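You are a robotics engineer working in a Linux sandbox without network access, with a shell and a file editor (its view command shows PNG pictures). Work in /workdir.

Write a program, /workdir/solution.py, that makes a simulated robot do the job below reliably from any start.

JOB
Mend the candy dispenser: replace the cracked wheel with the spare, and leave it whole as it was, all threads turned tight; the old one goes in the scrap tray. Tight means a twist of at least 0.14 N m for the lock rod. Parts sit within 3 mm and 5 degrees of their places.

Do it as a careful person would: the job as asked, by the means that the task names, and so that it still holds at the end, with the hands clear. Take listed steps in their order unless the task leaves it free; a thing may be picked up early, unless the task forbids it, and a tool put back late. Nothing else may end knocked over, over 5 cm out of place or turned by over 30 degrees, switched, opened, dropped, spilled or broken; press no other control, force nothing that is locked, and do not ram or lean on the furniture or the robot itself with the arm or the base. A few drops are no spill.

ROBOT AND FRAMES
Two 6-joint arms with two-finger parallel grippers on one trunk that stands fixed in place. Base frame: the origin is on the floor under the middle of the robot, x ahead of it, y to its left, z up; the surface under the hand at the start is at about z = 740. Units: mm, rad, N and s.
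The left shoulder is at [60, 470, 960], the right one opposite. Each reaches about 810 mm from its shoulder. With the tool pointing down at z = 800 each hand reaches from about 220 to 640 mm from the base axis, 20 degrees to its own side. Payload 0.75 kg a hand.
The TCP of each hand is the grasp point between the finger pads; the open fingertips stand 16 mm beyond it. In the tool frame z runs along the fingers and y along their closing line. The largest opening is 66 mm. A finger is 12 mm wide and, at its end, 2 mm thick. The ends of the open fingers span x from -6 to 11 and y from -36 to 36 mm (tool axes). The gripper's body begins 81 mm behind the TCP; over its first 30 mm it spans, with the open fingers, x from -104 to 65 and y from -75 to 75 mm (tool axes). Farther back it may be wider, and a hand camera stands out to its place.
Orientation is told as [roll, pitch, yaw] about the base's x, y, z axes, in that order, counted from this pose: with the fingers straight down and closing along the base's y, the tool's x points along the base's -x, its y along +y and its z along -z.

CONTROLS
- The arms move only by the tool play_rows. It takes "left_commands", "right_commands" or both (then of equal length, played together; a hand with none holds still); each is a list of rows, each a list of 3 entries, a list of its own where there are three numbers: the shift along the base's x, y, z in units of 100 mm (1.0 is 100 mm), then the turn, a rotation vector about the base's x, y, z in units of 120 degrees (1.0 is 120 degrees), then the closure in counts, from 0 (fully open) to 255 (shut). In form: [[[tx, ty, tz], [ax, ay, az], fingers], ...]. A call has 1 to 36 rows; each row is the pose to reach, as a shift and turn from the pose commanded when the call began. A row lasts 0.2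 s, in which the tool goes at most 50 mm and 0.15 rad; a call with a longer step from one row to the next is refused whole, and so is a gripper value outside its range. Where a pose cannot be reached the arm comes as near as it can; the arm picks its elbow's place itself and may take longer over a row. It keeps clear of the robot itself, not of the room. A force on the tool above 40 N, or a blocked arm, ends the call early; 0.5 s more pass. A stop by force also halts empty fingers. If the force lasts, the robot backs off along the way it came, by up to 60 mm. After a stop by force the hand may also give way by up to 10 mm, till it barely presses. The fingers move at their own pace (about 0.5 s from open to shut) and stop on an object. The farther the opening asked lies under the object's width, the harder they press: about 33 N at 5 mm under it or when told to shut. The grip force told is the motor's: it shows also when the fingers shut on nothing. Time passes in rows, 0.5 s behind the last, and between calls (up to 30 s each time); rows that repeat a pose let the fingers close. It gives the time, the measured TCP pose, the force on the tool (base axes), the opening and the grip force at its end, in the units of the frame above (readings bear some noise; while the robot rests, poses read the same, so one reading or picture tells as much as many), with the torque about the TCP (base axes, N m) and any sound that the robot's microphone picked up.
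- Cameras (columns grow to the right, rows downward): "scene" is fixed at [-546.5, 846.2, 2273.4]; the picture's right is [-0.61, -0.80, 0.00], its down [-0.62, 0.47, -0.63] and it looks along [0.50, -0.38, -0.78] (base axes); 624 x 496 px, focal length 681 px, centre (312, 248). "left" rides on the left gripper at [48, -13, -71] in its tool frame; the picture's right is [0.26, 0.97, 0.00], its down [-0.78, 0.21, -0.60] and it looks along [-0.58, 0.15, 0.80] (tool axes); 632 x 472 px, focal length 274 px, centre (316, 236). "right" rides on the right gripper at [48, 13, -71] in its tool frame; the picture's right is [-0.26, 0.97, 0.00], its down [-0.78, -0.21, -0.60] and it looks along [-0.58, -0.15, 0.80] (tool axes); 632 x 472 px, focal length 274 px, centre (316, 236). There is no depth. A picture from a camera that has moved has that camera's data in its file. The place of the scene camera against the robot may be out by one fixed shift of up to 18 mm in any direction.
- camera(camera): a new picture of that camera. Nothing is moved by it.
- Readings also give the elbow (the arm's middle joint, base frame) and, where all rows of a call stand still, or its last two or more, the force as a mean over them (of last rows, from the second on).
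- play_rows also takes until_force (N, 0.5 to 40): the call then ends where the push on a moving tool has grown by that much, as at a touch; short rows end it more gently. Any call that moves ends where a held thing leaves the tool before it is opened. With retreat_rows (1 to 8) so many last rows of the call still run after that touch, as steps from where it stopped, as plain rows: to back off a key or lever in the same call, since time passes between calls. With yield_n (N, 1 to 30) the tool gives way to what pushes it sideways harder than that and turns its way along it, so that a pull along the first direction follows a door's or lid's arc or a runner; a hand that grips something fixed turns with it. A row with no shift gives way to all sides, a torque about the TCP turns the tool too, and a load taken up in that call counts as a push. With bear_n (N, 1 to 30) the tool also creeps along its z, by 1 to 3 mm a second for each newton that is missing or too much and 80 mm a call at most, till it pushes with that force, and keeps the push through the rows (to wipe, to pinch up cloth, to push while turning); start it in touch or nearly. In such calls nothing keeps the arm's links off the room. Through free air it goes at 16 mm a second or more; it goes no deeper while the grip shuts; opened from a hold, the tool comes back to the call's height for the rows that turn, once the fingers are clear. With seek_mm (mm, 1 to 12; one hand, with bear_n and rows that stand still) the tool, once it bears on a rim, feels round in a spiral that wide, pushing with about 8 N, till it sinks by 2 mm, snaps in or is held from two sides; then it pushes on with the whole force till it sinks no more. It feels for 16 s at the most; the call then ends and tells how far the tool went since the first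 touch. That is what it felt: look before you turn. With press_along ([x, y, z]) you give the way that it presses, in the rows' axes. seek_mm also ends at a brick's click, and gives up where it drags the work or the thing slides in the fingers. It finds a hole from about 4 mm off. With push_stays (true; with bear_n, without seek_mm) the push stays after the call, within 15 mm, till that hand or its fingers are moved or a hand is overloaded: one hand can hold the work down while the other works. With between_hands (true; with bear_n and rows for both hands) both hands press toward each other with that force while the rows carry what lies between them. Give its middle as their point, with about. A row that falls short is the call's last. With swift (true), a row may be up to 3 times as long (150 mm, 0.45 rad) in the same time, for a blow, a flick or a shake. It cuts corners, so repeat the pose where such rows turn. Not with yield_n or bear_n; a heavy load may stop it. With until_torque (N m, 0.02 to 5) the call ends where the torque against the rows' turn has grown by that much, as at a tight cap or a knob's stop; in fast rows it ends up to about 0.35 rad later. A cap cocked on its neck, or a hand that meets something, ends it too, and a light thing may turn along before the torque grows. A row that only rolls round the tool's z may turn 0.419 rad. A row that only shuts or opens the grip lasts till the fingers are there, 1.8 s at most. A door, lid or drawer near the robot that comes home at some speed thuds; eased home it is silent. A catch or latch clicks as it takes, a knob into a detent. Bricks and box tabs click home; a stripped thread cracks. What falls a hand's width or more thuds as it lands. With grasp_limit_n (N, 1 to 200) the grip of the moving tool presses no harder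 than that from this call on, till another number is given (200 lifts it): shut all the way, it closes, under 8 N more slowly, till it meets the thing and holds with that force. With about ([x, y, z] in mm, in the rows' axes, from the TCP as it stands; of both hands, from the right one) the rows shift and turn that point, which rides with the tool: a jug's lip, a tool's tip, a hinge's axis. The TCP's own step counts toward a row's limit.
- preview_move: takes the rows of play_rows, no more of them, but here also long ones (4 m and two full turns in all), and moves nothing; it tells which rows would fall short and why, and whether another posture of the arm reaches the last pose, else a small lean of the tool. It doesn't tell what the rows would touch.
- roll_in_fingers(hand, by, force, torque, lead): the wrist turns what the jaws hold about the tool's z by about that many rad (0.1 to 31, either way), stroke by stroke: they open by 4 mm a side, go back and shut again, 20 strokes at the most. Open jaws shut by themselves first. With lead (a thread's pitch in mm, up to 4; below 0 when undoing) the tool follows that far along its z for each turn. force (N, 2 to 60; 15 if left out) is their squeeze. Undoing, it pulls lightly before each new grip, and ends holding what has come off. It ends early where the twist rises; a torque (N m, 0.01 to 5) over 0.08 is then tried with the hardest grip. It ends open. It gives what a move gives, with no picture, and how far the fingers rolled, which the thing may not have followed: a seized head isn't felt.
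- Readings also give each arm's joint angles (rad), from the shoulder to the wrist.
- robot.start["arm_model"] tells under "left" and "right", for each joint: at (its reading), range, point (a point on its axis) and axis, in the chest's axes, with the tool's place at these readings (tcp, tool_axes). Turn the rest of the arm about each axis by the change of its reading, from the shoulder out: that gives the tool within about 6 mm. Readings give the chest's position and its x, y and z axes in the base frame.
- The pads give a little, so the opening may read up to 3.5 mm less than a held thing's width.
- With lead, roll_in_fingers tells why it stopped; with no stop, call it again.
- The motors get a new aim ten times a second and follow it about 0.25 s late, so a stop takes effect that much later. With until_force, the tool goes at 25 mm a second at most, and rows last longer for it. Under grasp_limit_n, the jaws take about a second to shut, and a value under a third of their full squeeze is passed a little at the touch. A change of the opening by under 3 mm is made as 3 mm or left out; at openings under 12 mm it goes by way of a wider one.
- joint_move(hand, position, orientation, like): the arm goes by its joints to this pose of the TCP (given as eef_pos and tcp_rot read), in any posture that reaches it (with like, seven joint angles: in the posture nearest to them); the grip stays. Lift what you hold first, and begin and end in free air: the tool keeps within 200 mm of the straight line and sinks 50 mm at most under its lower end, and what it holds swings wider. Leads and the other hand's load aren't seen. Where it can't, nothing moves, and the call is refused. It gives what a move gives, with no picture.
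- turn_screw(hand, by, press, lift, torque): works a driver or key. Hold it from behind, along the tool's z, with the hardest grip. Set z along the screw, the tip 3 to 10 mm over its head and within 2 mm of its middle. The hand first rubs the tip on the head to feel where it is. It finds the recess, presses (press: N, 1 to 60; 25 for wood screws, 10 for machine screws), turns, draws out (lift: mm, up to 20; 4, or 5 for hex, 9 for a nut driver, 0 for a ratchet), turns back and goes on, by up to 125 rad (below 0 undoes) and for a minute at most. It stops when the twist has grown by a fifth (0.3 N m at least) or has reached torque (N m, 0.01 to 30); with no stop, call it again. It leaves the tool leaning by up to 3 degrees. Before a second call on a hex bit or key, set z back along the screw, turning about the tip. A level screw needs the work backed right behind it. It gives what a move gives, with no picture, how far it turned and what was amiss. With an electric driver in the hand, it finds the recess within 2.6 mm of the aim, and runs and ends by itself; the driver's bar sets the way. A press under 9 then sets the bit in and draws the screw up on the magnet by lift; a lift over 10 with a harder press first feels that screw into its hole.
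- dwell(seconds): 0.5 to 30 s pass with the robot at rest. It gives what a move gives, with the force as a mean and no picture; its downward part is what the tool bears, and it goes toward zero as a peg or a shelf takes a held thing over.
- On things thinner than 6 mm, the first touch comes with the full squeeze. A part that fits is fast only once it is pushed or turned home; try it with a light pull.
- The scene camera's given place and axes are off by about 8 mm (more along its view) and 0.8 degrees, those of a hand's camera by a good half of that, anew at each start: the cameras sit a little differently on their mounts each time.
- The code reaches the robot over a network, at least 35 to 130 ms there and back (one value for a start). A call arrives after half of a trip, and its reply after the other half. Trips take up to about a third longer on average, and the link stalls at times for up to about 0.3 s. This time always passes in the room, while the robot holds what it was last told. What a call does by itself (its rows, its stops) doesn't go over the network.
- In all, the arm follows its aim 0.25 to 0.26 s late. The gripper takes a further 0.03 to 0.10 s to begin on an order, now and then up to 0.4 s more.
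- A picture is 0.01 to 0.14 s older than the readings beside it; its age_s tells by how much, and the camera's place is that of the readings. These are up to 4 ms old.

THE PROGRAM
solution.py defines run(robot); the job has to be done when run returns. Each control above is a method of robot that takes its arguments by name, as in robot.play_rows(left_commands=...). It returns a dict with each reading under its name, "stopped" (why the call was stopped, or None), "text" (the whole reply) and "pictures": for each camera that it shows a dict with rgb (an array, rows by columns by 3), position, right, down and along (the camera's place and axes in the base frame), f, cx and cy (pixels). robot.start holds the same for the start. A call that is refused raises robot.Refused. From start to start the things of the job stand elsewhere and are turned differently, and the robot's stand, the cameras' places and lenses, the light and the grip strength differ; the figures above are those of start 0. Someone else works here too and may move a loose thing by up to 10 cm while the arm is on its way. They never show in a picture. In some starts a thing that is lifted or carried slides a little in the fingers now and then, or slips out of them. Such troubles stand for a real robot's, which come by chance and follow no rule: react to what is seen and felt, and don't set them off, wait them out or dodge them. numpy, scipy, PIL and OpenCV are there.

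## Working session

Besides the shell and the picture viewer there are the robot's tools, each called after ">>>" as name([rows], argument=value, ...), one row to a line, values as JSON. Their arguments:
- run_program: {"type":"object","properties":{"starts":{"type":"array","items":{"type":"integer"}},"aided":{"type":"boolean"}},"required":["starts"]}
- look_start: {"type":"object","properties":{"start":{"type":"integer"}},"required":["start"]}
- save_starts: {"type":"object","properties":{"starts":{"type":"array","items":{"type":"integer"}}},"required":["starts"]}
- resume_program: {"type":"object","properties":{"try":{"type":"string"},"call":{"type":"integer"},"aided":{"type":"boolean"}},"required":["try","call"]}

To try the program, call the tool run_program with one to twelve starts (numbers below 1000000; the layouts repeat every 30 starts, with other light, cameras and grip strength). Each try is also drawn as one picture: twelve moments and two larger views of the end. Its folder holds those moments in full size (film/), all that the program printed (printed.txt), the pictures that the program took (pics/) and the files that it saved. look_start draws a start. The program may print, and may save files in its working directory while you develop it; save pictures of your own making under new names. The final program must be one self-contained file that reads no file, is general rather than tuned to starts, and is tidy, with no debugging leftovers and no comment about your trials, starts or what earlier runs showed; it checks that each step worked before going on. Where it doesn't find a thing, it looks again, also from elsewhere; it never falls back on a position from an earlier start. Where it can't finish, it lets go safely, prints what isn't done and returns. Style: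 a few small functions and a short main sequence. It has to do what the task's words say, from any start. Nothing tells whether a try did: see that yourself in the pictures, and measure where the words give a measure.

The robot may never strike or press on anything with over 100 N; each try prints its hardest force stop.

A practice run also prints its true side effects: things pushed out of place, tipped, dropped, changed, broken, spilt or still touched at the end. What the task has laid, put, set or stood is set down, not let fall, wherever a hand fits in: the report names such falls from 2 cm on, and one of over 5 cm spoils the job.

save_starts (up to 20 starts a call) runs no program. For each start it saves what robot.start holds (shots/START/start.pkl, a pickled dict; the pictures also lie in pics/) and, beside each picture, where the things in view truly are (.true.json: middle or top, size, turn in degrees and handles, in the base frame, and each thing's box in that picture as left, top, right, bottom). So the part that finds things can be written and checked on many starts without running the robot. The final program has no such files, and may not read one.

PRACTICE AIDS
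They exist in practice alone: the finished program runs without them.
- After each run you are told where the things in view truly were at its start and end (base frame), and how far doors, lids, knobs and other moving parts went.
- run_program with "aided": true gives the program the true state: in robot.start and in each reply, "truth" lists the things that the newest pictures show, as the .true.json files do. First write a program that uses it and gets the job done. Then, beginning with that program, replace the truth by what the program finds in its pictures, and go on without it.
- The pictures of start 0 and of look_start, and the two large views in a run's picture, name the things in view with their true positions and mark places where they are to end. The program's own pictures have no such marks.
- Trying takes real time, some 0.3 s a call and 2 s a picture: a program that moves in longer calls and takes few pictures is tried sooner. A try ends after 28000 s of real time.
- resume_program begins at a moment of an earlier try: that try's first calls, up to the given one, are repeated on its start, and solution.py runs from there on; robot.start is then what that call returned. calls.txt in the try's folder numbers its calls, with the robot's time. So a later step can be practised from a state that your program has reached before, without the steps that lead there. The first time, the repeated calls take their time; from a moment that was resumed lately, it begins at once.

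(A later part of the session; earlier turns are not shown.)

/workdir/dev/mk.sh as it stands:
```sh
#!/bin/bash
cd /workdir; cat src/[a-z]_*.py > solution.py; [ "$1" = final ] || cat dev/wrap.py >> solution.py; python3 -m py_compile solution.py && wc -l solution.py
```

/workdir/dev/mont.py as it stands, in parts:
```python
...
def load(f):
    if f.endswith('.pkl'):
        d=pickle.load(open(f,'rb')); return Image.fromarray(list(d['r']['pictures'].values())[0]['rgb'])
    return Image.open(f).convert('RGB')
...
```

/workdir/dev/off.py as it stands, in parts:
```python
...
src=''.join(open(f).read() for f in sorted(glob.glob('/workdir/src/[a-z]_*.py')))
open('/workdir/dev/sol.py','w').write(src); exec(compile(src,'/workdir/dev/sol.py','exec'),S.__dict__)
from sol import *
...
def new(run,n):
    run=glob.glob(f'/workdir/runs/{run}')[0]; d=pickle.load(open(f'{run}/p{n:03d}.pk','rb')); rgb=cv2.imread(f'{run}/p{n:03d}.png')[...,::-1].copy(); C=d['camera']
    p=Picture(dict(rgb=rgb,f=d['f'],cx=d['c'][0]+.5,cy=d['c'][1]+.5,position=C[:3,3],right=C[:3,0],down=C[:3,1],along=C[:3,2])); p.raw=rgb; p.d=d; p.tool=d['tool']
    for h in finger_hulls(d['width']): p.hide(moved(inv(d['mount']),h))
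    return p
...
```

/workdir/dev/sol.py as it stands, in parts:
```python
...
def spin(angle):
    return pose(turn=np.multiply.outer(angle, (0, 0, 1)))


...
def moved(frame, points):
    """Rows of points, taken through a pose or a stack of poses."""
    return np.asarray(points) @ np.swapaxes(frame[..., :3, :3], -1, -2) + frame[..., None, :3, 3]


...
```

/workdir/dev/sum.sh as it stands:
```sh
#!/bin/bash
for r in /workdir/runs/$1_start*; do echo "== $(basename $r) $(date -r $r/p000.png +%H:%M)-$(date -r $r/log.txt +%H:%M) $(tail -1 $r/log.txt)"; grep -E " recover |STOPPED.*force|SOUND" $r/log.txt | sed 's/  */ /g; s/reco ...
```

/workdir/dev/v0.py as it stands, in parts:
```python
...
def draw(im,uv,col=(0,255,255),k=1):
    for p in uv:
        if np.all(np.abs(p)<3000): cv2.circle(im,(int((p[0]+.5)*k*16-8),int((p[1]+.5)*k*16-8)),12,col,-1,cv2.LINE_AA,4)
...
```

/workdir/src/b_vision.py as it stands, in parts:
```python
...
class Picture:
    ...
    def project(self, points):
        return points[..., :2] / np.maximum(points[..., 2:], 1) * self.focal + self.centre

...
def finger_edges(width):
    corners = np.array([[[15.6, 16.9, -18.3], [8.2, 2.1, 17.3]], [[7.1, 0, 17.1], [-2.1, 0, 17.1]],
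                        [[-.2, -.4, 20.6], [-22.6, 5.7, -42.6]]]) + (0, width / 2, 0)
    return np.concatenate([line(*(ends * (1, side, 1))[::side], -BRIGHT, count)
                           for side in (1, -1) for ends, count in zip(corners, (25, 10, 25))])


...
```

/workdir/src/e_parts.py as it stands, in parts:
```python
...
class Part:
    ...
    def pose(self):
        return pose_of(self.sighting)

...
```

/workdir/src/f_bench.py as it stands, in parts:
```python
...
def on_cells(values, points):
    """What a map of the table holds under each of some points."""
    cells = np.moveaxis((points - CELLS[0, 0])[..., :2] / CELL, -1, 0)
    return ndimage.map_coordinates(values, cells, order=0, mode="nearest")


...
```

```bash
cd /workdir; grep -v " fit " runs/051_start53/log.txt | tail -52 | cut -c1-160
```

```text
 23  436.6   PIC 8 left [ 316.3   24.  1069.9][-0.1  0. ]y0.0 err [-0.1 -0.  -4.   1.6 -4.1] 0.7
 24  443.3   go 9 [ 229.7  160.1 1071.8][-0.  -0.1]y0.0 miss [-0.3  0.1  1.8] F16
 25  443.3   PIC 9 left [ 229.7  160.1 1071.8][-0.  -0.1]y0.0 err [-0.7  0.2 -4.6  1.8 -3.7] 0.6
 26  448.7   go 10 [ 320.1  319.7 1070. ][ 0.1 -0.1]y-0.2 miss [ 0.1 -0.3  0. ] F13
 27  448.7   PIC 10 left [ 320.1  319.7 1070. ][ 0.1 -0.1]y-0.2 err [-0.6  0.2 -4.4  1.9 -4.2] 0.9
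 28  455.5   go 10 [ 231.3  470.1 1069.9][ 0.5 -0.1]y-0.0 miss [ 1.3  0.1 -0.1] F10
 29  455.5   PIC 11 left [ 231.3  470.1 1069.9][ 0.5 -0.1]y-0.0 err [-0.6  0.3 -4.3  1.7 -4.7] 0.8
 29  455.5  survey -> <7>
 29  455.5  scrap  cracked wheel 
 29  455.5   locate  right scrap tray 
 30  466.9    go 23 [ 381.5 -282.   872.1][-0.2 -0.2]y31.1 miss [-0.2  0.6 -0.9] F6
 31  466.9    PIC 12 right [ 381.5 -282.   872.1][-0.2 -0.2]y31.1 err [ 0.2 -0.2 -3.6 -0.6  1.6] 1.1
 31  466.9   fetch  right cracked wheel <24> 
 31  466.9    plan  right cracked wheel <24> 
 31  466.9    plan -> ([ 0.1 -0.4 26.4][-6.5 15.6]y112.5 [ 399.6 -268.   744. ][0. 0.]y-89.5)
 31  466.9    locate  right cracked wheel 
 32  469.5     go 6 [ 402.2 -161.   872.5][0.1 0.1]y41.9 miss [0.6 0.8 0.6] F13
 33  469.5     PIC 13 right [ 402.2 -161.   872.5][0.1 0.1]y41.9 err [ 0.1 -0.3 -3.8 -0.7  1.7] 0.0
 33  469.5    plan  right cracked wheel <24> 
 33  469.5    plan -> ([ 0.1 -0.4 26.4][-6.5 15.6]y112.5 [ 399.6 -268.   744. ][0. 0.]y-89.5)
 33  469.5    pick  right cracked wheel [ 0.1 -0.4 26.4][-6.5 15.6]y112.5 
 34  474.2     go 13 [ 416.6 -133.4  810.1][ 4. -3.]y78.3 miss [-0.6  0.1 -1.9] F4
 35  474.2     PIC 14 right [ 416.6 -133.4  810.1][ 4. -3.]y78.3 err [ 0.1 -0.3 -3.8 -0.7  1.7] 0.0
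 36  476.5     jaws 41.3 41.5 [ 416.9 -133.1  809.8][ 4.  -2.9]y78.3 F3
 37  478.8     TRUE cracked wheel [ 410. -131.  764. -155.   20.]
 37  478.8     go 6 [ 418.7 -137.1  779.6][ 3.6 -3.1]y78.3 miss [-0.4 -1.9 -0.4] F7
 38  480.8     TRUE cracked wheel [ 411. -131.  764. -157.   21.]
 38  480.8     go 4 [ 420.2 -133.5  795.3][ 3.7 -3.1]y78.2 miss [2.1 0.9 0.3] F8
 39  482.7     TRUE cracked wheel [ 410. -130.  764. -155.   20.]
 39  482.7     go 4 [ 419.7 -135.6  779.2][ 3.9 -3.1]y78.1 miss [ 0.6 -0.4 -0.8] F6
 40  484.1     jaws 0 22.6 [ 419.7 -135.4  779.2][ 3.9 -3. ]y78.2 F6
 40  484.1   fetch -> [ 399.6 -268.   744. ][0. 0.]y-89.5
 40  484.1   set_down  right [ 399.6 -268.   744. ][0. 0.]y-89.5 
 41  489.1    TRUE cracked wheel [ 394. -259.  816.  151.    0.]
 41  489.1    go 13 [ 400.7 -268.5  831.5][15.6  7. ]y22.5 miss [1.1 0.1 1.9] F14
 42  489.1    PIC 15 right [ 400.7 -268.5  831.5][15.6  7. ]y22.5 err [ 0.1 -0.3 -3.8 -0.7  1.7] 0.0
 43  492.6    TRUE cracked wheel [ 392. -260.  765.  151.    0.]
 43  492.6    go 11 [ 398.8 -268.9  779.8][15.7  7.2]y22.2 miss [ 1.  -0.2 -0.1] F6
 44  494.8    TRUE cracked wheel [ 395. -258.  755.  151.    0.]
 44  494.8    go 5 [ 401.3 -267.6  770.1][15.8  6.9]y22.8 miss [3.5 1.2 4.2] F15
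 45  496.1    TRUE cracked wheel [ 398. -265.  755.  151.    0.]
 45  496.1    jaws 41.3 41.5 [ 401.6 -267.6  770.3][16.   6.8]y22.9 F2
 46  498.3    go 5 [ 393.5 -271.8  801. ][16.1  6.7]y23.1 miss [ 0.9 -0.4  0.2] F13
 46  498.3   locate  right scrap tray 
 47  501.9    go 10 [ 378.8 -280.5  873.6][0.4 0.3]y30.8 miss [0.7 0.3 0.6] F11
 48  503.2    jaws 66.0 65.7 [ 378.7 -280.5  873.7][0.3 0.2]y30.7 F7
 49  504.0    jump right [ 378.7 -280.5  873.7][0.3 0.2]y30.7 miss [0.6 0.3 0.7] 
 50  504.0    PIC 16 right [ 378.7 -280.5  873.7][0.3 0.2]y30.7 err [ 0.1 -0.3 -3.8 -0.7  1.7] 0.0
 50  504.0   locate  right cracked wheel 
 51  504.0    PIC 17 right [ 378.9 -280.1  873.8][0.4 0.4]y30.7 err [ 0.1 -0.3 -3.7 -0.8  1.7] -0.0
 51  504.0  RESULT None
 51  504.0  END cpu 43.704356356000005
```

```bash
cd /workdir; cd dev; cat > /tmp/t.py <<'EOF'
import sys; sys.path.insert(0,'/workdir/dev')
from off import *
print(pose(np.zeros((0,3))).shape, spin(np.zeros((0,16))).shape, np.array([]).reshape(-1,1,4,4).shape)
try: print(on_cells(np.zeros((90,180)), np.zeros((0,25,3))).shape)
except Exception as e: print(repr(e))
try: print(np.linspace(np.zeros(3), np.zeros((0,3)), 30).shape)
except Exception as e: print(repr(e))
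EOF
python3 /tmp/t.py; cd ..; dev/mk.sh
```

```text
(0, 4, 4) (0, 16, 4, 4) (0, 1, 4, 4)
(0, 25)
(30, 0, 3)
1432 solution.py
```

>>> run_program(starts=[60,61,62,63,64,65,66,67,68,69,70,72], aided=false)

```text
start 60: the program ran to its end; ended at 296 s after 156 calls; force stops 0; side effects: none; picture: runs/052_start60/film.png
truly, at the start (base frame, mm): candy dispenser base middle [297.0, 203.0, 802.0], turned -29.0 degrees; spare middle [267.0, -77.0, 751.0], turned 164.0 degrees; brush disc middle [302.0, 212.0, 843.0], turned -29.0 degrees; candy dispenser globe middle [302.0, 212.0, 876.0], turned -29.0 degrees; candy dispenser lid middle [302.0, 212.0, 926.0], turned -29.0 degrees; lock rod middle [302.0, 212.0, 908.0], turned -29.0 degrees; cracked wheel middle [302.0, 212.0, 821.0], turned -29.0 degrees; scrap tray top [462.0, -177.0, 744.0], turned -106.0 degrees; scrap tray middle [462.0, -177.0, 753.0], turned -106.0 degrees
truly, at the end (base frame, mm): candy dispenser base middle [297.0, 203.0, 802.0], turned -29.0 degrees; spare middle [267.0, -77.0, 751.0], turned 164.0 degrees; brush disc middle [302.0, 212.0, 843.0], turned -29.0 degrees; candy dispenser globe middle [302.0, 212.0, 876.0], turned -29.0 degrees; candy dispenser lid middle [302.0, 212.0, 926.0], turned -29.0 degrees; lock rod middle [302.0, 212.0, 908.0], turned -29.0 degrees; cracked wheel middle [302.0, 212.0, 821.0], turned -29.0 degrees; scrap tray top [462.0, -177.0, 744.0], turned -106.0 degrees; leaflet middle [561.0, 453.0, 873.0], turned -74.0 degrees
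Stopped, as the fingers missed the knob. Not done: take off the lid, take off the globe, take out the brush disc, scrap the cracked wheel, put in the spare wheel, put back the brush disc, put back the globe, put back the lid, tighten the lock rod

start 61: the program ran to its end; ended at 770 s after 427 calls; force stops 0; side effects: none; picture: runs/052_start61/film.png
truly, at the start (base frame, mm): candy dispenser base middle [477.0, 149.0, 802.0], turned -81.0 degrees; spare middle [289.0, -22.0, 751.0], turned 43.0 degrees; brush disc middle [487.0, 150.0, 843.0], turned -81.0 degrees; candy dispenser globe middle [487.0, 150.0, 876.0], turned -81.0 degrees; candy dispenser lid middle [487.0, 150.0, 926.0], turned -81.0 degrees; lock rod middle [487.0, 150.0, 908.0], turned -81.0 degrees; cracked wheel middle [487.0, 150.0, 821.0], turned -81.0 degrees; scrap tray top [565.0, -246.0, 744.0], turned -99.0 degrees
truly, at the end (base frame, mm): candy dispenser base middle [478.0, 150.0, 802.0], turned -80.0 degrees; brush disc middle [488.0, 151.0, 843.0], turned -80.0 degrees; candy dispenser globe middle [489.0, 152.0, 876.0], turned -78.0 degrees; candy dispenser lid middle [488.0, 152.0, 926.0], turned -80.0 degrees; lock rod middle [488.0, 152.0, 908.0], turned 12.0 degrees; cracked wheel middle [566.0, -256.0, 755.0], turned -159.0 degrees; scrap tray top [565.0, -246.0, 744.0], turned -99.0 degrees

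start 62: the program ran to its end; ended at 594 s after 291 calls; force stops 0; side effects: none; picture: runs/052_start62/film.png
truly, at the start (base frame, mm): candy dispenser base middle [410.0, 57.0, 802.0], turned -113.0 degrees; spare middle [365.0, -156.0, 751.0], turned -28.0 degrees; brush disc middle [420.0, 53.0, 843.0], turned -113.0 degrees; candy dispenser globe middle [420.0, 53.0, 876.0], turned -113.0 degrees; candy dispenser lid middle [420.0, 53.0, 926.0], turned -113.0 degrees; lock rod middle [420.0, 53.0, 908.0], turned -113.0 degrees; leaflet middle [684.0, 212.0, 873.0], turned -107.0 degrees
truly, at the end (base frame, mm): candy dispenser base middle [407.0, 60.0, 802.0], turned -110.0 degrees; spare middle [365.0, -156.0, 751.0], turned -28.0 degrees; brush disc middle [405.0, 261.0, 749.0], turned -79.0 degrees; candy dispenser globe middle [325.0, 481.0, 782.0], turned -139.0 degrees; candy dispenser lid middle [506.0, 460.0, 754.0], turned -49.0 degrees; lock rod middle [505.0, 461.0, 790.0], turned -51.0 degrees; cracked wheel middle [457.0, -331.0, 755.0], turned -21.0 degrees; scrap tray top [457.0, -329.0, 744.0], turned -125.0 degrees; scrap tray middle [457.0, -329.0, 753.0], turned -125.0 degrees
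RuntimeError: too many surveys (dev limit)

start 63: the program ran to its end; ended at 795 s after 431 calls; force stops 0; side effects: none; picture: runs/052_start63/film.png
truly, at the start (base frame, mm): candy dispenser base middle [261.0, 113.0, 802.0], turned -143.0 degrees; spare middle [461.0, 97.0, 751.0], turned 143.0 degrees; brush disc middle [267.0, 105.0, 843.0], turned -143.0 degrees; candy dispenser globe middle [267.0, 105.0, 876.0], turned -143.0 degrees; candy dispenser lid middle [267.0, 105.0, 926.0], turned -143.0 degrees; lock rod middle [267.0, 105.0, 908.0], turned -143.0 degrees; cracked wheel middle [267.0, 105.0, 821.0], turned -143.0 degrees; scrap tray top [298.0, -206.0, 744.0], turned -79.0 degrees; scrap tray middle [298.0, -206.0, 753.0], turned -79.0 degrees; leaflet middle [721.0, 215.0, 873.0], turned -93.0 degrees
truly, at the end (base frame, mm): candy dispenser base middle [261.0, 114.0, 802.0], turned -142.0 degrees; candy dispenser globe middle [268.0, 106.0, 876.0], turned -146.0 degrees; candy dispenser lid middle [268.0, 106.0, 926.0], turned -143.0 degrees; lock rod middle [267.0, 106.0, 908.0], turned -21.0 degrees; cracked wheel middle [300.0, -202.0, 755.0], turned -179.0 degrees; scrap tray top [298.0, -205.0, 744.0], turned -79.0 degrees; scrap tray middle [298.0, -205.0, 753.0], turned -79.0 degrees

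start 64: the program ran to its end; ended at 857 s after 490 calls; force stops 0; side effects: none; picture: runs/052_start64/film.png
truly, at the start (base frame, mm): candy dispenser base middle [348.0, 181.0, 802.0], turned -70.0 degrees; spare middle [279.0, 16.0, 751.0], turned -80.0 degrees; brush disc middle [358.0, 185.0, 843.0], turned -70.0 degrees; candy dispenser globe middle [358.0, 185.0, 876.0], turned -70.0 degrees; candy dispenser lid middle [358.0, 185.0, 926.0], turned -70.0 degrees; lock rod middle [358.0, 185.0, 908.0], turned -70.0 degrees; cracked wheel middle [358.0, 185.0, 821.0], turned -70.0 degrees; scrap tray top [481.0, -207.0, 744.0], turned -64.0 degrees; scrap tray middle [481.0, -207.0, 753.0], turned -64.0 degrees
truly, at the end (base frame, mm): candy dispenser base middle [348.0, 180.0, 802.0], turned -69.0 degrees; brush disc middle [357.0, 184.0, 843.0], turned -68.0 degrees; candy dispenser globe middle [358.0, 185.0, 876.0], turned -71.0 degrees; candy dispenser lid middle [358.0, 184.0, 926.0], turned -62.0 degrees; lock rod middle [357.0, 184.0, 908.0], turned 71.0 degrees; cracked wheel middle [477.0, -211.0, 755.0], turned -49.0 degrees; scrap tray top [481.0, -207.0, 744.0], turned -64.0 degrees

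start 65: the program ran to its end; ended at 930 s after 468 calls; force stops 0; side effects: none; picture: runs/052_start65/film.png
truly, at the start (base frame, mm): candy dispenser base middle [459.0, 148.0, 802.0], turned -90.0 degrees; spare middle [437.0, -26.0, 751.0], turned -53.0 degrees; brush disc middle [470.0, 148.0, 843.0], turned -90.0 degrees; candy dispenser globe middle [470.0, 148.0, 876.0], turned -90.0 degrees; candy dispenser lid middle [470.0, 148.0, 926.0], turned -90.0 degrees; lock rod middle [470.0, 148.0, 908.0], turned -90.0 degrees; cracked wheel middle [470.0, 148.0, 821.0], turned -90.0 degrees; scrap tray top [531.0, -240.0, 744.0], turned -93.0 degrees; leaflet middle [736.0, 259.0, 873.0], turned -93.0 degrees; scrap tray middle [531.0, -240.0, 753.0], turned -93.0 degrees
truly, at the end (base frame, mm): candy dispenser base middle [459.0, 148.0, 802.0], turned -90.0 degrees; brush disc middle [469.0, 149.0, 843.0], turned -91.0 degrees; candy dispenser globe middle [469.0, 149.0, 876.0], turned -91.0 degrees; candy dispenser lid middle [469.0, 148.0, 926.0], turned -90.0 degrees; lock rod middle [470.0, 148.0, 908.0], turned -3.0 degrees; cracked wheel middle [535.0, -238.0, 755.0], turned 177.0 degrees; scrap tray top [531.0, -239.0, 744.0], turned -93.0 degrees

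start 66: the program ran to its end; ended at 767 s after 433 calls; force stops 0; side effects: none; picture: runs/052_start66/film.png
truly, at the start (base frame, mm): candy dispenser base middle [392.0, 219.0, 802.0], turned -41.0 degrees; spare middle [345.0, -25.0, 751.0], turned -52.0 degrees; brush disc middle [399.0, 227.0, 843.0], turned -41.0 degrees; candy dispenser globe middle [399.0, 227.0, 876.0], turned -41.0 degrees; candy dispenser lid middle [399.0, 227.0, 926.0], turned -41.0 degrees; lock rod middle [399.0, 227.0, 908.0], turned -41.0 degrees; cracked wheel middle [399.0, 227.0, 821.0], turned -41.0 degrees; scrap tray top [581.0, -250.0, 744.0], turned -95.0 degrees
truly, at the end (base frame, mm): candy dispenser base middle [392.0, 219.0, 802.0], turned -41.0 degrees; candy dispenser globe middle [399.0, 226.0, 876.0], turned -36.0 degrees; candy dispenser lid middle [399.0, 227.0, 926.0], turned -40.0 degrees; lock rod middle [399.0, 227.0, 908.0], turned 64.0 degrees; cracked wheel middle [582.0, -249.0, 755.0], turned -35.0 degrees; scrap tray top [581.0, -250.0, 744.0], turned -95.0 degrees

start 67: the program ran to its end; ended at 884 s after 475 calls; force stops 0; side effects: none; picture: runs/052_start67/film.png
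truly, at the start (base frame, mm): candy dispenser base middle [395.0, 148.0, 802.0], turned -152.0 degrees; spare middle [419.0, -62.0, 751.0], turned 155.0 degrees; brush disc middle [400.0, 139.0, 843.0], turned -152.0 degrees; candy dispenser globe middle [400.0, 139.0, 876.0], turned -152.0 degrees; candy dispenser lid middle [400.0, 139.0, 926.0], turned -152.0 degrees; lock rod middle [400.0, 139.0, 908.0], turned -152.0 degrees; cracked wheel middle [400.0, 139.0, 821.0], turned -152.0 degrees; scrap tray top [377.0, -264.0, 744.0], turned -79.0 degrees; scrap tray middle [377.0, -264.0, 753.0], turned -79.0 degrees; leaflet middle [757.0, 335.0, 873.0], turned -90.0 degrees
truly, at the end (base frame, mm): candy dispenser base middle [395.0, 149.0, 802.0], turned -152.0 degrees; brush disc middle [400.0, 140.0, 843.0], turned -153.0 degrees; candy dispenser globe middle [400.0, 140.0, 876.0], turned -147.0 degrees; candy dispenser lid middle [400.0, 139.0, 926.0], turned -154.0 degrees; lock rod middle [400.0, 140.0, 908.0], turned -146.0 degrees; cracked wheel middle [379.0, -265.0, 755.0], turned -136.0 degrees; scrap tray top [377.0, -264.0, 744.0], turned -79.0 degrees; scrap tray middle [377.0, -264.0, 753.0], turned -79.0 degrees

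start 68: the program ran to its end; ended at 846 s after 470 calls; force stops 0; side effects: none; picture: runs/052_start68/film.png
truly, at the start (base frame, mm): candy dispenser base middle [435.0, 114.0, 802.0], turned -40.0 degrees; spare middle [264.0, -8.0, 751.0], turned 9.0 degrees; brush disc middle [442.0, 122.0, 843.0], turned -40.0 degrees; candy dispenser globe middle [442.0, 122.0, 876.0], turned -40.0 degrees; candy dispenser lid middle [442.0, 122.0, 926.0], turned -40.0 degrees; lock rod middle [442.0, 122.0, 908.0], turned -40.0 degrees; cracked wheel middle [442.0, 122.0, 821.0], turned -40.0 degrees; scrap tray top [475.0, -148.0, 744.0], turned -109.0 degrees; scrap tray middle [475.0, -148.0, 753.0], turned -109.0 degrees; leaflet middle [714.0, 238.0, 873.0], turned -76.0 degrees
truly, at the end (base frame, mm): candy dispenser base middle [437.0, 110.0, 802.0], turned -35.0 degrees; brush disc middle [443.0, 120.0, 843.0], turned -35.0 degrees; candy dispenser globe middle [443.0, 119.0, 876.0], turned -33.0 degrees; candy dispenser lid middle [443.0, 119.0, 926.0], turned -32.0 degrees; lock rod middle [443.0, 119.0, 908.0], turned 68.0 degrees; cracked wheel middle [477.0, -147.0, 755.0], turned 177.0 degrees; scrap tray top [475.0, -148.0, 744.0], turned -109.0 degrees

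start 69: the program ran to its end; ended at 918 s after 513 calls; force stops 0; side effects: none; picture: runs/052_start69/film.png
truly, at the start (base frame, mm): candy dispenser base middle [426.0, 134.0, 802.0], turned -122.0 degrees; spare middle [453.0, -98.0, 751.0], turned -68.0 degrees; brush disc middle [435.0, 128.0, 843.0], turned -122.0 degrees; candy dispenser globe middle [435.0, 128.0, 876.0], turned -122.0 degrees; candy dispenser lid middle [435.0, 128.0, 926.0], turned -122.0 degrees; lock rod middle [435.0, 128.0, 908.0], turned -122.0 degrees; cracked wheel middle [435.0, 128.0, 821.0], turned -122.0 degrees; scrap tray top [566.0, -248.0, 744.0], turned -96.0 degrees; leaflet middle [681.0, 251.0, 873.0], turned -99.0 degrees
truly, at the end (base frame, mm): candy dispenser base middle [425.0, 136.0, 802.0], turned -119.0 degrees; spare middle [433.0, 131.0, 821.0], turned -120.0 degrees; brush disc middle [434.0, 131.0, 843.0], turned -119.0 degrees; candy dispenser globe middle [435.0, 130.0, 876.0], turned -124.0 degrees; candy dispenser lid middle [434.0, 130.0, 926.0], turned -120.0 degrees; lock rod middle [434.0, 131.0, 908.0], turned -69.0 degrees; cracked wheel middle [570.0, -256.0, 755.0], turned 176.0 degrees; scrap tray top [566.0, -249.0, 744.0], turned -96.0 degrees

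start 70: the program ran to its end; ended at 812 s after 439 calls; force stops 0; side effects: none; picture: runs/052_start70/film.png
truly, at the start (base frame, mm): candy dispenser base middle [406.0, 192.0, 802.0], turned -86.0 degrees; spare middle [233.0, 76.0, 751.0], turned -37.0 degrees; brush disc middle [416.0, 193.0, 843.0], turned -86.0 degrees; candy dispenser globe middle [416.0, 193.0, 876.0], turned -86.0 degrees; candy dispenser lid middle [416.0, 193.0, 926.0], turned -86.0 degrees; lock rod middle [416.0, 193.0, 908.0], turned -86.0 degrees; cracked wheel middle [416.0, 193.0, 821.0], turned -86.0 degrees; scrap tray top [306.0, -210.0, 744.0], turned -91.0 degrees; scrap tray middle [306.0, -210.0, 753.0], turned -91.0 degrees; leaflet middle [645.0, 309.0, 873.0], turned -83.0 degrees
truly, at the end (base frame, mm): candy dispenser base middle [403.0, 186.0, 802.0], turned -80.0 degrees; brush disc middle [413.0, 187.0, 843.0], turned -80.0 degrees; candy dispenser globe middle [414.0, 187.0, 876.0], turned -80.0 degrees; candy dispenser lid middle [414.0, 187.0, 926.0], turned -81.0 degrees; lock rod middle [413.0, 188.0, 908.0], turned 18.0 degrees; cracked wheel middle [310.0, -212.0, 755.0], turned -92.0 degrees; scrap tray top [307.0, -210.0, 744.0], turned -91.0 degrees; scrap tray middle [307.0, -210.0, 753.0], turned -91.0 degrees

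start 72: the program ran to its end; ended at 876 s after 452 calls; force stops 1, the hardest at 42 N; side effects: none; picture: runs/052_start72/film.png
truly, at the start (base frame, mm): candy dispenser base middle [415.0, 334.0, 802.0], turned -40.0 degrees; spare middle [451.0, 80.0, 751.0], turned -4.0 degrees; brush disc middle [422.0, 342.0, 843.0], turned -40.0 degrees; candy dispenser globe middle [422.0, 342.0, 876.0], turned -40.0 degrees; candy dispenser lid middle [422.0, 342.0, 926.0], turned -40.0 degrees; lock rod middle [422.0, 342.0, 908.0], turned -40.0 degrees; cracked wheel middle [422.0, 342.0, 821.0], turned -40.0 degrees; scrap tray top [473.0, -121.0, 744.0], turned -114.0 degrees; scrap tray middle [473.0, -121.0, 753.0], turned -114.0 degrees
truly, at the end (base frame, mm): candy dispenser base middle [416.0, 334.0, 802.0], turned -40.0 degrees; brush disc middle [423.0, 342.0, 843.0], turned -39.0 degrees; candy dispenser globe middle [423.0, 341.0, 876.0], turned 159.0 degrees; candy dispenser lid middle [423.0, 342.0, 926.0], turned -40.0 degrees; lock rod middle [422.0, 342.0, 908.0], turned 63.0 degrees; cracked wheel middle [468.0, -115.0, 755.0], turned -115.0 degrees; scrap tray top [473.0, -121.0, 744.0], turned -114.0 degrees
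```

```bash
cd /workdir; dev/sum.sh 052 8; grep -v " fit " runs/052_start60/log.txt | sed -n 28,90p | cut -c1-170
```

```text
== 052_start60 21:33-21:38 156  296.2  END cpu 15.249410265
 35 71.5 the fingers missed the knob ; 48 94.9 the fingers missed the knob ; 61 118.2 the fingers missed the knob ; 74 141.7 the fingers missed the knob ; 87 165.0 the fingers missed the knob ;100 188.2 the fingers missed the knob ;113 211.6 the fingers missed the knob ;126 234.9 the fingers missed the knob ;
== 052_start61 21:33-21:52 427  770.0  END cpu 24.380248659000003

== 052_start62 21:33-21:46 291  593.7  END cpu 43.674869840999996
232 475.4 the cracked wheel is not to be seen ;265 544.1 the cracked wheel is not to be seen ;
== 052_start63 21:33-21:52 431  795.2  END cpu 21.409363228

== 052_start64 21:33-21:54 490  856.8  END cpu 25.47525172
165 337.1 the cracked wheel is no longer where it was ;
== 052_start65 21:33-21:54 468  929.9  END cpu 26.685695351
204 430.6  7 (right hand): the held thing left the tool; the commanded;
== 052_start66 21:33-21:51 433  767.3  END cpu 22.127365087

== 052_start67 21:33-21:53 475  883.7  END cpu 23.405240635

== 052_start68 21:33-21:53 470  846.2  END cpu 22.441414539

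== 052_start69 21:33-21:54 513  918.2  END cpu 24.569265121
140 273.0  5 (left hand): the held thing left the tool; the commanded ;
== 052_start70 21:33-21:52 439  811.8  END cpu 26.362019022000002
195 407.2 the spare wheel is no longer where it was ;
== 052_start72 21:33-21:53 452  876.4  END cpu 58.078427783
120 233.3  6 (left hand): the held thing left the tool; the commanded ;128 246.7 STOPPED  13 (left hand): the force on the tool passed its li;128 246.7  13 (left hand): the force on the tool passed its limit at 4;
 26   53.5  survey -> (spare wheel lid scrap tray)
 26   53.5  take_off_lid  
 26   53.5   knob_rise  
 26   53.5    locate  left lid 
 27   60.6     go 20 [ 256.5  224.2 1032.2][ 0.2 -0.4]y-51.0 miss [-0.6  1.   2.2] F6
 28   60.6     PIC 12 left [ 256.5  224.2 1032.2][ 0.2 -0.4]y-51.0 err [ 0.3  1.2 -1.1  1.6 -1.2] -5.3
 29   63.1    go 7 [273.7 221.3 998.2][ 0.2 -0.3]y-49.3 miss [-1.9 -0.4  1.2] F7
 30   63.1    PIC 13 left [273.7 221.3 998.2][ 0.2 -0.3]y-49.3 err [ 0.1  1.2 -0.8  1.9 -1. ] -7.2
 30   63.1   knob_rise -> (-0.00 [275.8 222.  939.1][0.2 0. ]y15.0)
 31   65.6   go 7 [275.8 221.4 964. ][-0.   0.2]y-52.2 miss [-0.1 -0.6  1.4] F6
 33   67.9   jaws 48.5 47.9 [275.8 221.7 963.9][-0.   0.4]y-52.2 F2
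 34   69.9   twist 2.36 at 2.420 mz 0.03 w 47.9 [276.  221.5 964. ][-0.   0.3]y173.0
 35   71.5   jaws 0 0.0 [276.3 221.4 964. ][0.1 0.3]y172.9 F2
 35   71.5   TROUBLE the fingers missed the knob
 35   71.5  recover  the fingers missed the knob 
 36   73.0   jaws 20.0 20.1 [275.9 221.2 964. ][-0.2  0.1]y172.9 F2
 37   75.2   go 5 [ 275.3  222.3 1002.9][-0.2  0.4]y172.9 miss [-0.7  1.2 -1.1] F8
 37   75.2  take_off_lid  
 37   75.2   knob_rise  
 37   75.2    locate  left lid 
 38   81.4     go 25 [ 258.9  240.9 1030.3][-0.1 -0.2]y-49.1 miss [-0.1 -0.3  0.3] F12
 39   82.8     jaws 66.0 65.7 [ 259.2  241.1 1030.2][ 0.  -0.1]y-48.8 F2
 40   83.5     jump left [ 259.2  241.1 1030.2][ 0.  -0.1]y-48.8 miss [ 0.2 -0.1  0.2] 
 41   83.5     PIC 14 left [ 259.2  241.1 1030.2][ 0.  -0.1]y-48.8 err [ 0.1  1.1 -0.6  2.  -0.9] -7.6
 42   86.4    go 7 [276.1 222.  997.1][-0.1  0. ]y-49.0 miss [0.2 0.  0.1] F7
 43   86.4    PIC 15 left [276.1 222.  997.1][-0.1  0. ]y-49.0 err [ 0.2  1.  -0.6  2.1 -0.9] -7.7
 43   86.4   knob_rise -> (-0.00 [276.1 222.  939.3][0.2 0. ]y14.8)
 44   88.9   go 7 [276.1 222.  963.4][-0.1  0.1]y-52.6 miss [0.1 0.1 0.6] F4
 46   91.2   jaws 48.5 48.6 [276.5 222.2 963.3][0.  0.2]y-52.6 F4
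 47   93.4   twist 2.36 at 2.431 mz 0.06 w 48.6 [276.2 221.5 963.3][-0. -0.]y172.6
 48   94.9   jaws 0 0.0 [276.  221.8 963.3][-0.   0.1]y172.6 F3
 48   94.9   TROUBLE the fingers missed the knob
 48   94.9  recover  the fingers missed the knob 
 49   96.5   jaws 20.0 20.1 [276.  222.1 963.3][-0.   0.2]y172.5 F1
 50   98.7   go 5 [ 275.7  221.5 1002.4][-0.3  0.3]y172.5 miss [-0.4 -0.4 -0.9] F8
 50   98.7  take_off_lid  
 50   98.7   knob_rise  
 50   98.7    locate  left lid 
 51  104.8     go 25 [ 259.6  240.8 1029.6][ 0.  -0.1]y-49.0 miss [ 0.3 -0.3 -0.4] F8
 52  106.2     jaws 66.0 66.1 [ 260.   241.1 1029.6][0.1 0. ]y-48.6 F2
 53  107.0     jump left [ 260.   241.1 1029.6][0.1 0. ]y-48.6 miss [ 0.7 -0.  -0.4] 
 54  107.0     PIC 16 left [ 260.   241.1 1029.6][0.1 0. ]y-48.6 err [ 0.2  1.  -0.6  2.1 -0.8] -8.1
 55  109.8    go 7 [275.1 221.5 997.3][-0.1 -0.4]y-49.1 miss [-1.  -0.3  0.3] F6
 56  109.8    PIC 17 left [275.1 221.5 997.3][-0.1 -0.4]y-49.1 err [ 0.2  0.9 -0.6  2.2 -0.8] -8.2
 56  109.8   knob_rise -> (-0.00 [276.1 222.  939.3][ 0.2 -0. ]y14.7)
 57  112.3   go 7 [275.8 222.4 962.8][0.  0.2]y-52.8 miss [-0.3  0.4 -0. ] F6
 59  114.7   jaws 48.5 47.9 [276.3 222.5 963. ][0.1 0.2]y-52.8 F4
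 60  116.6   twist 2.36 at 2.430 mz 0.04 w 47.9 [275.6 222.2 962.9][-0.1  0.2]y172.5
 61  118.2   jaws 0 0.0 [276.2 222.  963. ][0.1 0.1]y172.5 F9
 61  118.2   TROUBLE the fingers missed the knob
 61  118.2  recover  the fingers missed the knob 
 62  119.8   jaws 20.0 20.1 [276.3 222.3 963. ][0.1 0.1]y172.4 F2
 63  121.9   go 5 [ 275.4  222.2 1002.8][ 0.2 -0.1]y172.5 miss [-0.8  0.  -0.2] F7
 63  121.9  take_off_lid  
 63  121.9   knob_rise  
 63  121.9    locate  left lid 
 64  128.1     go 25 [ 258.3  241.8 1030.4][-0.2 -0.1]y-48.9 miss [-0.9  0.7  0.4] F13
 65  129.5     jaws 66.0 65.7 [ 258.9  241.4 1030.4][-0.  0.]y-48.5 F6
 66  130.2     jump left [ 258.9  241.4 1030.4][-0.  0.]y-48.5 miss [-0.4  0.3  0.4] 
 67  130.2     PIC 18 left [ 258.9  241.4 1030.4][-0.  0.]y-48.5 err [ 0.2  0.8 -0.5  2.3 -0.8] -8.6
 68  133.2    go 7 [275.9 223.  996.4][ 0.1 -0.2]y-48.9 miss [-0.3  1.  -0.6] F7
 69  133.2    PIC 19 left [275.9 223.  996.4][ 0.1 -0.2]y-48.9 err [ 0.2  0.8 -0.5  2.3 -0.8] -8.9
 69  133.2   knob_rise -> (-0.00 [276.3 222.3 939.1][0.1 0. ]y14.6)
```

```bash
cd /workdir; head -32 runs/052_start60/log.txt | cut -c1-170; ls runs/052_start60/pics | head; cat > dev/t28.py <<'EOF'
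from off import *
import os
for run in sorted(os.listdir('/workdir/runs')):
    if run[:3]>='039':
        seen={}
        for f in sorted(glob.glob(f'/workdir/runs/{run}/p0[01]*.pk')):
            d=pickle.load(open(f,'rb')); seen.setdefault(d['arm'],d['mount'])
        print(run,*[f'{k} {v[:3,3]}' for k,v in sorted(seen.items())])
EOF
cd dev; python3 t28.py | awk '{k=$1; sub(/.*_/,"",k); if(!(k in s)){s[k]=1; print}}'
```

```text
  1    1.6  jump left [ 231.8  469.2 1071.3][-0.3 -0.1]y-0.2 miss [ 1.8 -0.8  1.3] 
  2    4.2  jump right [ 232.3 -469.3 1069.8][-0.7  0.2]y0.2 miss [ 2.3  0.7 -0.2] 
  2    4.2  survey  (lid spare wheel scrap tray) 
  3    7.2   go 6 [ 419.7 -440.4 1070.1][ 0.1 -0. ]y-0.2 miss [-0.3 -0.4  0.1] F13
  4    7.2   PIC 0 right [ 419.7 -440.4 1070.1][ 0.1 -0. ]y-0.2 err [0. 0. 0. 0. 0.] 0.0
  4    7.2    fit TRAY (1.00 [ 484.7 -163.4  749.2][-0.8 -0.5]y70.2) d [-0.3  1.6  9.2] c0.92
  4    7.2    fit TRAY (0.98 [ 475.7 -165.6  739.5][-0.5  0.2]y160.0) d [-9.3 -0.6 -0.5] c0.93
  4    7.2    fit TRAY (0.98 [ 475.7 -165.5  739.4][-0.5  0.2]y-20.0) d [-9.3 -0.5 -0.6] c0.93
  5   11.6   go 14 [ 419.6 -199.1 1069.8][-0.2  0.1]y0.1 miss [-0.4  0.9 -0.2] F19
  6   11.6   PIC 1 right [ 419.6 -199.1 1069.8][-0.2  0.1]y0.1 err [ 0.2  0.3 -0.7  0.4  0. ] -1.1
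  6   11.6    fit TRAY (1.00 [ 458.4 -172.7  735. ][-0.1 -1. ]y70.5) d [-1.6  2.3 -5. ] c1.00
  6   11.6    fit TRAY (0.58 [ 442.9 -177.9  739.8][ 0.1 -0.2]y160.4) d [-17.1  -2.9  -0.2] c0.92
  6   11.6    fit TRAY (1.00 [ 458.4 -172.7  735. ][-0.1 -1. ]y70.5) d [-1.6  2.3 -5. ] c1.00
  7   15.6   go 9 [ 316.6  -24.1 1069.7][0.1 0.1]y0.2 miss [ 0.5  0.1 -0.3] F3
  8   15.6   PIC 2 right [ 316.6  -24.1 1069.7][0.1 0.1]y0.2 err [-0.   0.1 -1.5  1.1 -3.1] 0.6
  8   15.6    fit WHEEL_WHITE (0.94 [265.4 -79.3 739.7][0.2 0.3]y43.5) d [ 0.4  0.7 -0.3] c0.97
  8   15.6    fit WHEEL_WHITE (0.67 [265.3 -79.4 739.3][ 0.3 -0.1]y83.7) d [ 0.3  0.6 -0.7] c0.96
  8   15.6    fit WHEEL_WHITE (0.65 [265.3 -79.4 739.2][ 0.3 -0.1]y3.2) d [ 0.3  0.6 -0.8] c0.96
  8   15.6    fit TRAY (0.87 [ 462.7 -180.7  735.1][ 1.4 -0. ]y73.5) d [-2.3  4.3 -4.9] c1.00
  8   15.6    fit TRAY (0.60 [ 473.9 -173.2  740. ][-0.  -0.6]y163.2) d [ 8.9 11.8  0. ] c0.93
  8   15.6    fit TRAY (0.87 [ 462.7 -180.7  735. ][ 1.4 -0. ]y73.6) d [-2.3  4.3 -5. ] c1.00
  9   19.3   go 9 [ 230.5 -159.9 1068.8][-0.  0.]y-0.0 miss [ 0.5  0.1 -1.2] F16
 10   19.3   PIC 3 right [ 230.5 -159.9 1068.8][-0.  0.]y-0.0 err [-0.1  0.  -2.   0.9 -2.6] 0.9
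 10   19.3    fit WHEEL_WHITE (0.90 [269.4 -78.9 739.1][-1.  -0.9]y42.8) d [-0.6  1.1 -0.9] c0.94
 10   19.3    fit WHEEL_WHITE (0.68 [269.6 -78.7 738.1][-0.6 -0.7]y82.3) d [-0.4  1.3 -1.9] c0.93
 10   19.3    fit WHEEL_WHITE (0.90 [269.4 -78.9 739.1][-1.  -0.9]y42.8) d [-0.6  1.1 -0.9] c0.94
 10   19.3    fit TRAY (0.55 [ 469.9 -196.2  740.6][0.2 0.6]y-16.4) d [  4.9 -11.2   0.6] c0.96
 10   19.3    fit TRAY (0.89 [ 461.2 -182.6  741. ][ 2.  -1.1]y73.3) d [-3.8  2.4  1. ] c0.97
 10   19.3    fit TRAY (0.89 [ 461.2 -182.6  741. ][ 2.  -1.1]y73.3) d [-3.8  2.4  1. ] c0.97
 11   22.9   go 10 [ 319.8 -320.  1069.9][-0.4 -0.1]y0.3 miss [-0.2 -0.  -0.1] F14
 12   22.9   PIC 4 right [ 319.8 -320.  1069.9][-0.4 -0.1]y0.3 err [-0.   0.  -2.   1.1 -2.5] 1.2
 12   22.9    fit TRAY (0.91 [ 469.4 -177.1  731.1][-0.2  1.4]y72.4) d [ 4.4  2.9 -8.9] c1.00
000_left.json
000_left.png
000_right.json
000_right.png
000_scene.json
000_scene.png
005_right.json
005_right.png
007_right.json
007_right.png
039_start0 left [ 44.89 -13.75 -65.48] right [ 45.8   10.49 -65.36]
039_start10 left [ 54.07 -10.97 -74.68] right [ 53.18  16.83 -72.56]
039_start15 left [ 51.42 -14.3  -79.87] right [ 56.62  14.09 -76.41]
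039_start16 left [ 43.13 -13.65 -65.26] right [ 46.76  12.32 -63.5 ]
039_start17 left [ 53.87 -12.28 -74.54] right [ 41.82  14.19 -71.38]
039_start18 left [ 50.23 -11.04 -71.03] right [ 46.88  15.42 -68.22]
039_start29 left [ 48.24  -6.81 -64.39] right [ 56.98  10.97 -74.87]
039_start4 left [ 47.96 -14.07 -74.67] right [ 56.2   19.82 -76.32]
039_start5 left [ 55.32 -13.8  -69.55] right [ 52.53   9.63 -76.4 ]
039_start7 left [ 47.31  -8.92 -67.33] right [ 48.43  14.65 -74.22]
039_start8 left [ 42.58 -13.46 -68.42] right [ 52.91  11.15 -72.52]
039_start9 left [ 51.63 -10.83 -71.84] right [ 47.89   9.95 -76.37]
040_start1 left [ 47.28 -12.17 -73.9 ]
040_start12 left [ 45.98 -11.75 -69.07]
041_start19 left [ 41.63 -15.15 -62.66] right [ 43.56  15.68 -64.63]
041_start20 left [ 49.34 -12.35 -74.8 ] right [ 49.67  17.05 -73.36]
041_start21 left [ 49.85 -10.73 -69.7 ] right [ 49.01  17.88 -68.56]
041_start22 left [ 49.38 -12.41 -77.34] right [ 45.54  16.7  -64.57]
041_start23 left [ 44.96 -12.42 -72.4 ] right [ 46.96   8.7  -68.02]
041_start24 left [ 48.45 -18.29 -70.21] right [ 51.2   12.99 -75.92]
041_start25 left [ 52.03 -10.66 -69.1 ] right [ 48.1   12.31 -73.29]
041_start26 left [ 48.31 -16.17 -76.03] right [ 51.03  14.57 -71.83]
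041_start27 left [ 48.55 -19.67 -68.01] right [ 41.61  10.21 -63.85]
041_start28 left [ 46.69 -13.4  -73.84] right [ 50.72   8.61 -66.08]
042_start2 left [ 54.53 -13.89 -71.06] right [ 47.99  12.44 -71.48]
042_start3 left [ 50.72 -13.2  -68.31] right [ 47.65  12.79 -70.45]
044_start31 left [ 48.28 -13.82 -71.47] right [ 54.59  13.15 -75.98]
044_start32 left [ 43.22 -12.14 -69.07] right [ 46.34  11.99 -59.39]
044_start35 left [ 48.   -13.97 -75.27] right [ 46.36  11.7  -66.59]
044_start36 left [ 48.44 -14.12 -69.64] right [ 48.27  12.2  -71.38]
044_start38 left [ 44.4  -15.78 -66.18] right [ 39.81  14.48 -65.22]
044_start39 left [ 42.01 -11.41 -65.37] right [ 47.22   2.64 -70.71]
044_start41 left [ 44.76 -12.35 -63.55] right [ 52.18  14.47 -78.29]
044_start43 left [ 51.03 -14.74 -75.96] right [ 45.94  12.16 -75.23]
044_start44 left [ 44.05 -10.66 -73.17] right [ 49.33  11.54 -72.05]
044_start46 left [ 51.01 -10.35 -68.08] right [ 54.39  15.99 -73.4 ]
044_start54 left [ 48.56 -10.93 -73.36] right [ 42.1    7.84 -62.86]
044_start59 left [ 49.2  -12.91 -72.73] right [ 50.37  12.32 -71.96]
048_start30 left [ 42.61 -10.11 -64.83]
048_start47 left [ 53.57 -16.36 -75.29]
049_start33 left [ 46.73  -9.86 -64.95] right [ 40.04  13.24 -68.17]
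049_start34 left [ 45.33 -10.86 -68.03] right [ 50.15  13.95 -67.02]
049_start37 left [ 46.32 -15.86 -68.2 ] right [ 48.22  16.26 -77.12]
049_start40 left [ 49.35 -11.76 -68.11] right [ 46.02   8.91 -71.44]
049_start42 left [ 48.68 -15.9  -67.86] right [ 48.14  15.88 -71.85]
049_start45 left [ 57.18 -17.16 -75.71] right [ 48.58  13.67 -71.44]
049_start48 left [ 54.49 -12.52 -78.01] right [ 47.49   9.28 -64.79]
049_start49 left [ 47.04 -15.63 -70.57] right [ 49.4   12.   -71.71]
049_start50 left [ 42.15 -13.14 -60.17] right [ 56.01  17.94 -76.92]
049_start51 left [ 42.43 -14.64 -66.27] right [ 47.03  12.88 -73.97]
049_start52 left [ 47.21 -10.86 -62.3 ] right [ 51.54  14.1  -66.28]
049_start53 left [ 47.99 -14.39 -66.69] right [ 45.96   9.37 -70.99]
052_start60 left [ 50.19 -16.18 -72.6 ] right [ 54.02  12.48 -67.51]
052_start61 left [ 49.73 -14.98 -72.64] right [ 48.83   8.37 -74.14]
052_start62 left [ 49.29 -16.59 -72.01] right [ 52.19  15.78 -77.55]
052_start63 left [ 52.01 -12.59 -74.08] right [ 48.68  11.5  -77.27]
052_start64 left [ 50.12 -14.28 -74.69] right [ 45.28  14.89 -71.07]
052_start65 left [ 48.58 -10.2  -68.98] right [ 49.95  19.57 -73.45]
052_start66 left [ 47.26 -14.66 -70.03] right [ 48.54   7.63 -65.64]
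052_start67 left [ 49.78 -11.47 -66.11] right [ 46.09  11.94 -68.29]
052_start68 left [ 54.37 -11.31 -76.62] right [ 51.65  12.71 -69.06]
052_start69 left [ 53.57 -14.03 -75.91] right [ 45.76  13.41 -71.54]
052_start70 left [ 54.53 -19.76 -76.96] right [ 48.35  13.09 -62.48]
052_start72 left [ 45.73  -8.15 -72.07] right [ 43.29  12.14 -70.05]
```

```bash
cd /workdir; sed -n 32,75p runs/052_start60/log.txt | cut -c1-170; cat > dev/t29.py <<'EOF'
from off import *
ims=[]
for n in (12,13):
    p=new('052_start60',n); im=p.raw.copy(); u=p.project(moved(inv(p.d['mount']),finger_edges(p.d['width'])['at'])); draw(im,u,(0,255,255),1); ims.append(im)
im=cv2.imread('/workdir/runs/052_start60/pics/000_left.png')[...,::-1].copy(); draw(im,u,(0,255,255),1); ims.append(im)
print(p.d['mount'])
cv2.imwrite('/workdir/m.png',np.hstack(ims)[...,::-1])
EOF
cd dev; python3 t29.py
```

```text
 12   22.9    fit TRAY (0.91 [ 469.4 -177.1  731.1][-0.2  1.4]y72.4) d [ 4.4  2.9 -8.9] c1.00
 12   22.9    fit TRAY (0.74 [ 474.8 -190.9  737.5][-0.7  0.5]y162.1) d [  9.8 -10.9  -2.5] c0.98
 12   22.9    fit TRAY (0.89 [ 469.4 -177.1  731. ][-0.2  1.5]y72.4) d [ 4.4  2.9 -9. ] c1.00
 13   26.9   go 10 [ 229.4 -469.9 1069.7][-0. -0.]y-0.2 miss [-0.6  0.1 -0.3] F11
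 14   26.9   PIC 5 right [ 229.4 -469.9 1069.7][-0. -0.]y-0.2 err [-0.   0.  -2.   1.1 -2.5] 1.2
 14   26.9    fit TRAY (0.50 [ 241.3 -561.   740. ][-0. -0.]y-1.2) d [ 6.3  4.  -0. ] c0.26
 14   26.9    fit TRAY (0.50 [ 231.1 -570.8  740. ][0. 0.]y88.8) d [-3.9 -5.8  0. ] c0.26
 14   26.9    fit TRAY (0.50 [ 231.1 -570.8  740. ][0. 0.]y88.7) d [-3.9 -5.8  0. ] c0.26
 15   30.9   go 6 [ 420.2  439.8 1069.8][-0.  -0.1]y-0.3 miss [ 0.2 -0.2 -0.2] F15
 16   30.9   PIC 6 left [ 420.2  439.8 1069.8][-0.  -0.1]y-0.3 err [0. 0. 0. 0. 0.] 0.0
 16   30.9    fit TRAY (0.48 [687.7 313.2 739.3][0.3 0.2]y170.4) d [-12.3  13.2  -0.7] c0.38
 16   30.9    fit TRAY (0.51 [502.7 577.3 739. ][0.3 0.4]y92.5) d [  7.7 -12.7  -1. ] c0.15
 17   35.5   go 11 [ 420.   199.7 1069.2][0.  0.4]y-0.2 miss [ 0.  -0.3 -0.8] F17
 18   35.5   PIC 7 left [ 420.   199.7 1069.2][0.  0.4]y-0.2 err [0. 0. 0. 0. 0.] 0.0
 18   35.5    fit TRAY (0.62 [574.2 287.9 737.2][0.2 0.8]y104.7) d [-0.8 -2.1 -2.8] c0.34
 18   35.5    fit TRAY (0.62 [585.9 280.9 739.9][-0.1  0.6]y-165.6) d [10.9 -9.1 -0.1] c0.42
 18   35.5    fit TRAY (0.61 [ 457.1 -118.8  739.7][0. 0.]y98.6) d [-7.9 11.2 -0.3] c0.25
 18   35.5    fit TRAY (0.68 [ 448.8 -130.6  739.8][0.1 0. ]y-171.4) d [-16.2  -0.6  -0.2] c0.26
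 18   35.5    fit TRAY (0.61 [ 457.1 -118.8  739.7][0.  0.2]y98.5) d [-7.9 11.2 -0.3] c0.25
 19   39.9   go 9 [ 317.1   23.7 1069.4][0.1 0. ]y0.1 miss [ 1.1 -0.6 -0.6] F4
 20   39.9   PIC 8 left [ 317.1   23.7 1069.4][0.1 0. ]y0.1 err [0. 0. 0. 0. 0.] 0.0
 20   39.9    fit LID (0.89 [289.  192.8 916.7][-2.1  1.7]y0.0) d [-1.  -7.2  4.7] c0.93
 20   39.9    fit WHEEL_WHITE (0.46 [666.7 335.9 736.8][-0.6  0. ]y52.6) d [-3.3  0.9 -3.2] c0.37
 20   39.9    fit TRAY (0.53 [ 328.5 -252.4  739.9][0. 0.]y98.1) d [-16.5  -2.4  -0.1] c0.26
 20   39.9    fit TRAY (0.53 [ 318.7 -253.8  739.8][0. 0.]y-171.9) d [-26.3  -3.8  -0.2] c0.29
 21   45.0   go 12 [ 229.9  160.6 1070.5][0.1 0. ]y0.2 miss [-0.1  0.6  0.5] F16
 22   45.0   PIC 9 left [ 229.9  160.6 1070.5][0.1 0. ]y0.2 err [ 0.7  0.6 -1.   1.2  0. ] -2.0
 22   45.0    fit LID (0.98 [277.  197.4 916.7][-0.5  0.7]y-0.4) d [-3.  -2.6  4.7] c1.00
 22   45.0    fit WHEEL_WHITE (0.74 [237.8 -87.9 739.5][-0.2  0.6]y43.9) d [-2.2  2.1 -0.5] c0.83
 22   45.0    fit WHEEL_WHITE (0.55 [238.2 -89.3 737.6][-0.3  0.7]y125.8) d [-1.8  0.7 -2.4] c0.83
 22   45.0    fit WHEEL_WHITE (0.74 [237.8 -88.  739.5][-0.2  0.6]y43.9) d [-2.2  2.  -0.5] c0.83
 22   45.0    fit TRAY (0.77 [556.7 291.7 735.9][0.  1.2]y14.1) d [-18.3  -3.3  -4.1] c0.39
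 22   45.0    fit TRAY (0.56 [541.4 298.7 738.7][0.3 0.9]y104.8) d [-33.6   3.7  -1.3] c0.15
 23   49.4   go 13 [ 320.4  320.2 1070.5][ 0.1 -0.3]y-0.1 miss [0.4 0.2 0.5] F10
 24   49.4   PIC 10 left [ 320.4  320.2 1070.5][ 0.1 -0.3]y-0.1 err [ 0.3  1.2 -1.1  1.6 -1.2] -5.3
 24   49.4    fit LID (0.98 [274.5 202.3 912.9][-0.2  0.8]y0.8) d [-0.5  2.3  0.9] c0.75
 24   49.4    fit WHEEL_WHITE (0.69 [700.2 627.1 742.9][ 0.4 -0.4]y22.5) d [0.2 2.1 2.9] c0.36
 24   49.4    fit WHEEL_WHITE (0.65 [700.3 626.8 742.7][ 0.7 -0. ]y69.8) d [0.3 1.8 2.7] c0.37
 24   49.4    fit WHEEL_WHITE (0.68 [700.3 627.2 742.9][ 0.3 -0.1]y38.7) d [0.3 2.2 2.9] c0.36
 24   49.4    fit TRAY (0.50 [563.9 238.5 740.7][-0.5 -0.1]y67.2) d [  8.9 -11.5   0.7] c0.60
 24   49.4    fit TRAY (0.45 [562.6 246.4 739.9][ 0.2 -0.1]y149.0) d [ 7.6 -3.6 -0.1] c0.61
 24   49.4    fit TRAY (0.50 [563.9 238.4 740.7][-0.4 -0.1]y67.3) d [  8.9 -11.6   0.7] c0.60
 24   49.4    fit TRAY (0.61 [655.8 580.7 740.8][ 0.1 -0.5]y28.0) d [20.8  0.7  0.8] c0.31
 24   49.4    fit TRAY (0.62 [642.9 585.5 740.1][ 0.4 -0.2]y118.7) d [7.9 5.5 0.1] c0.28
[[  0.26  -0.78  -0.58  50.19]
 [  0.97   0.2    0.15 -16.18]
 [ -0.    -0.6    0.8  -72.6 ]
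 [  0.     0.     0.     1.  ]]
```

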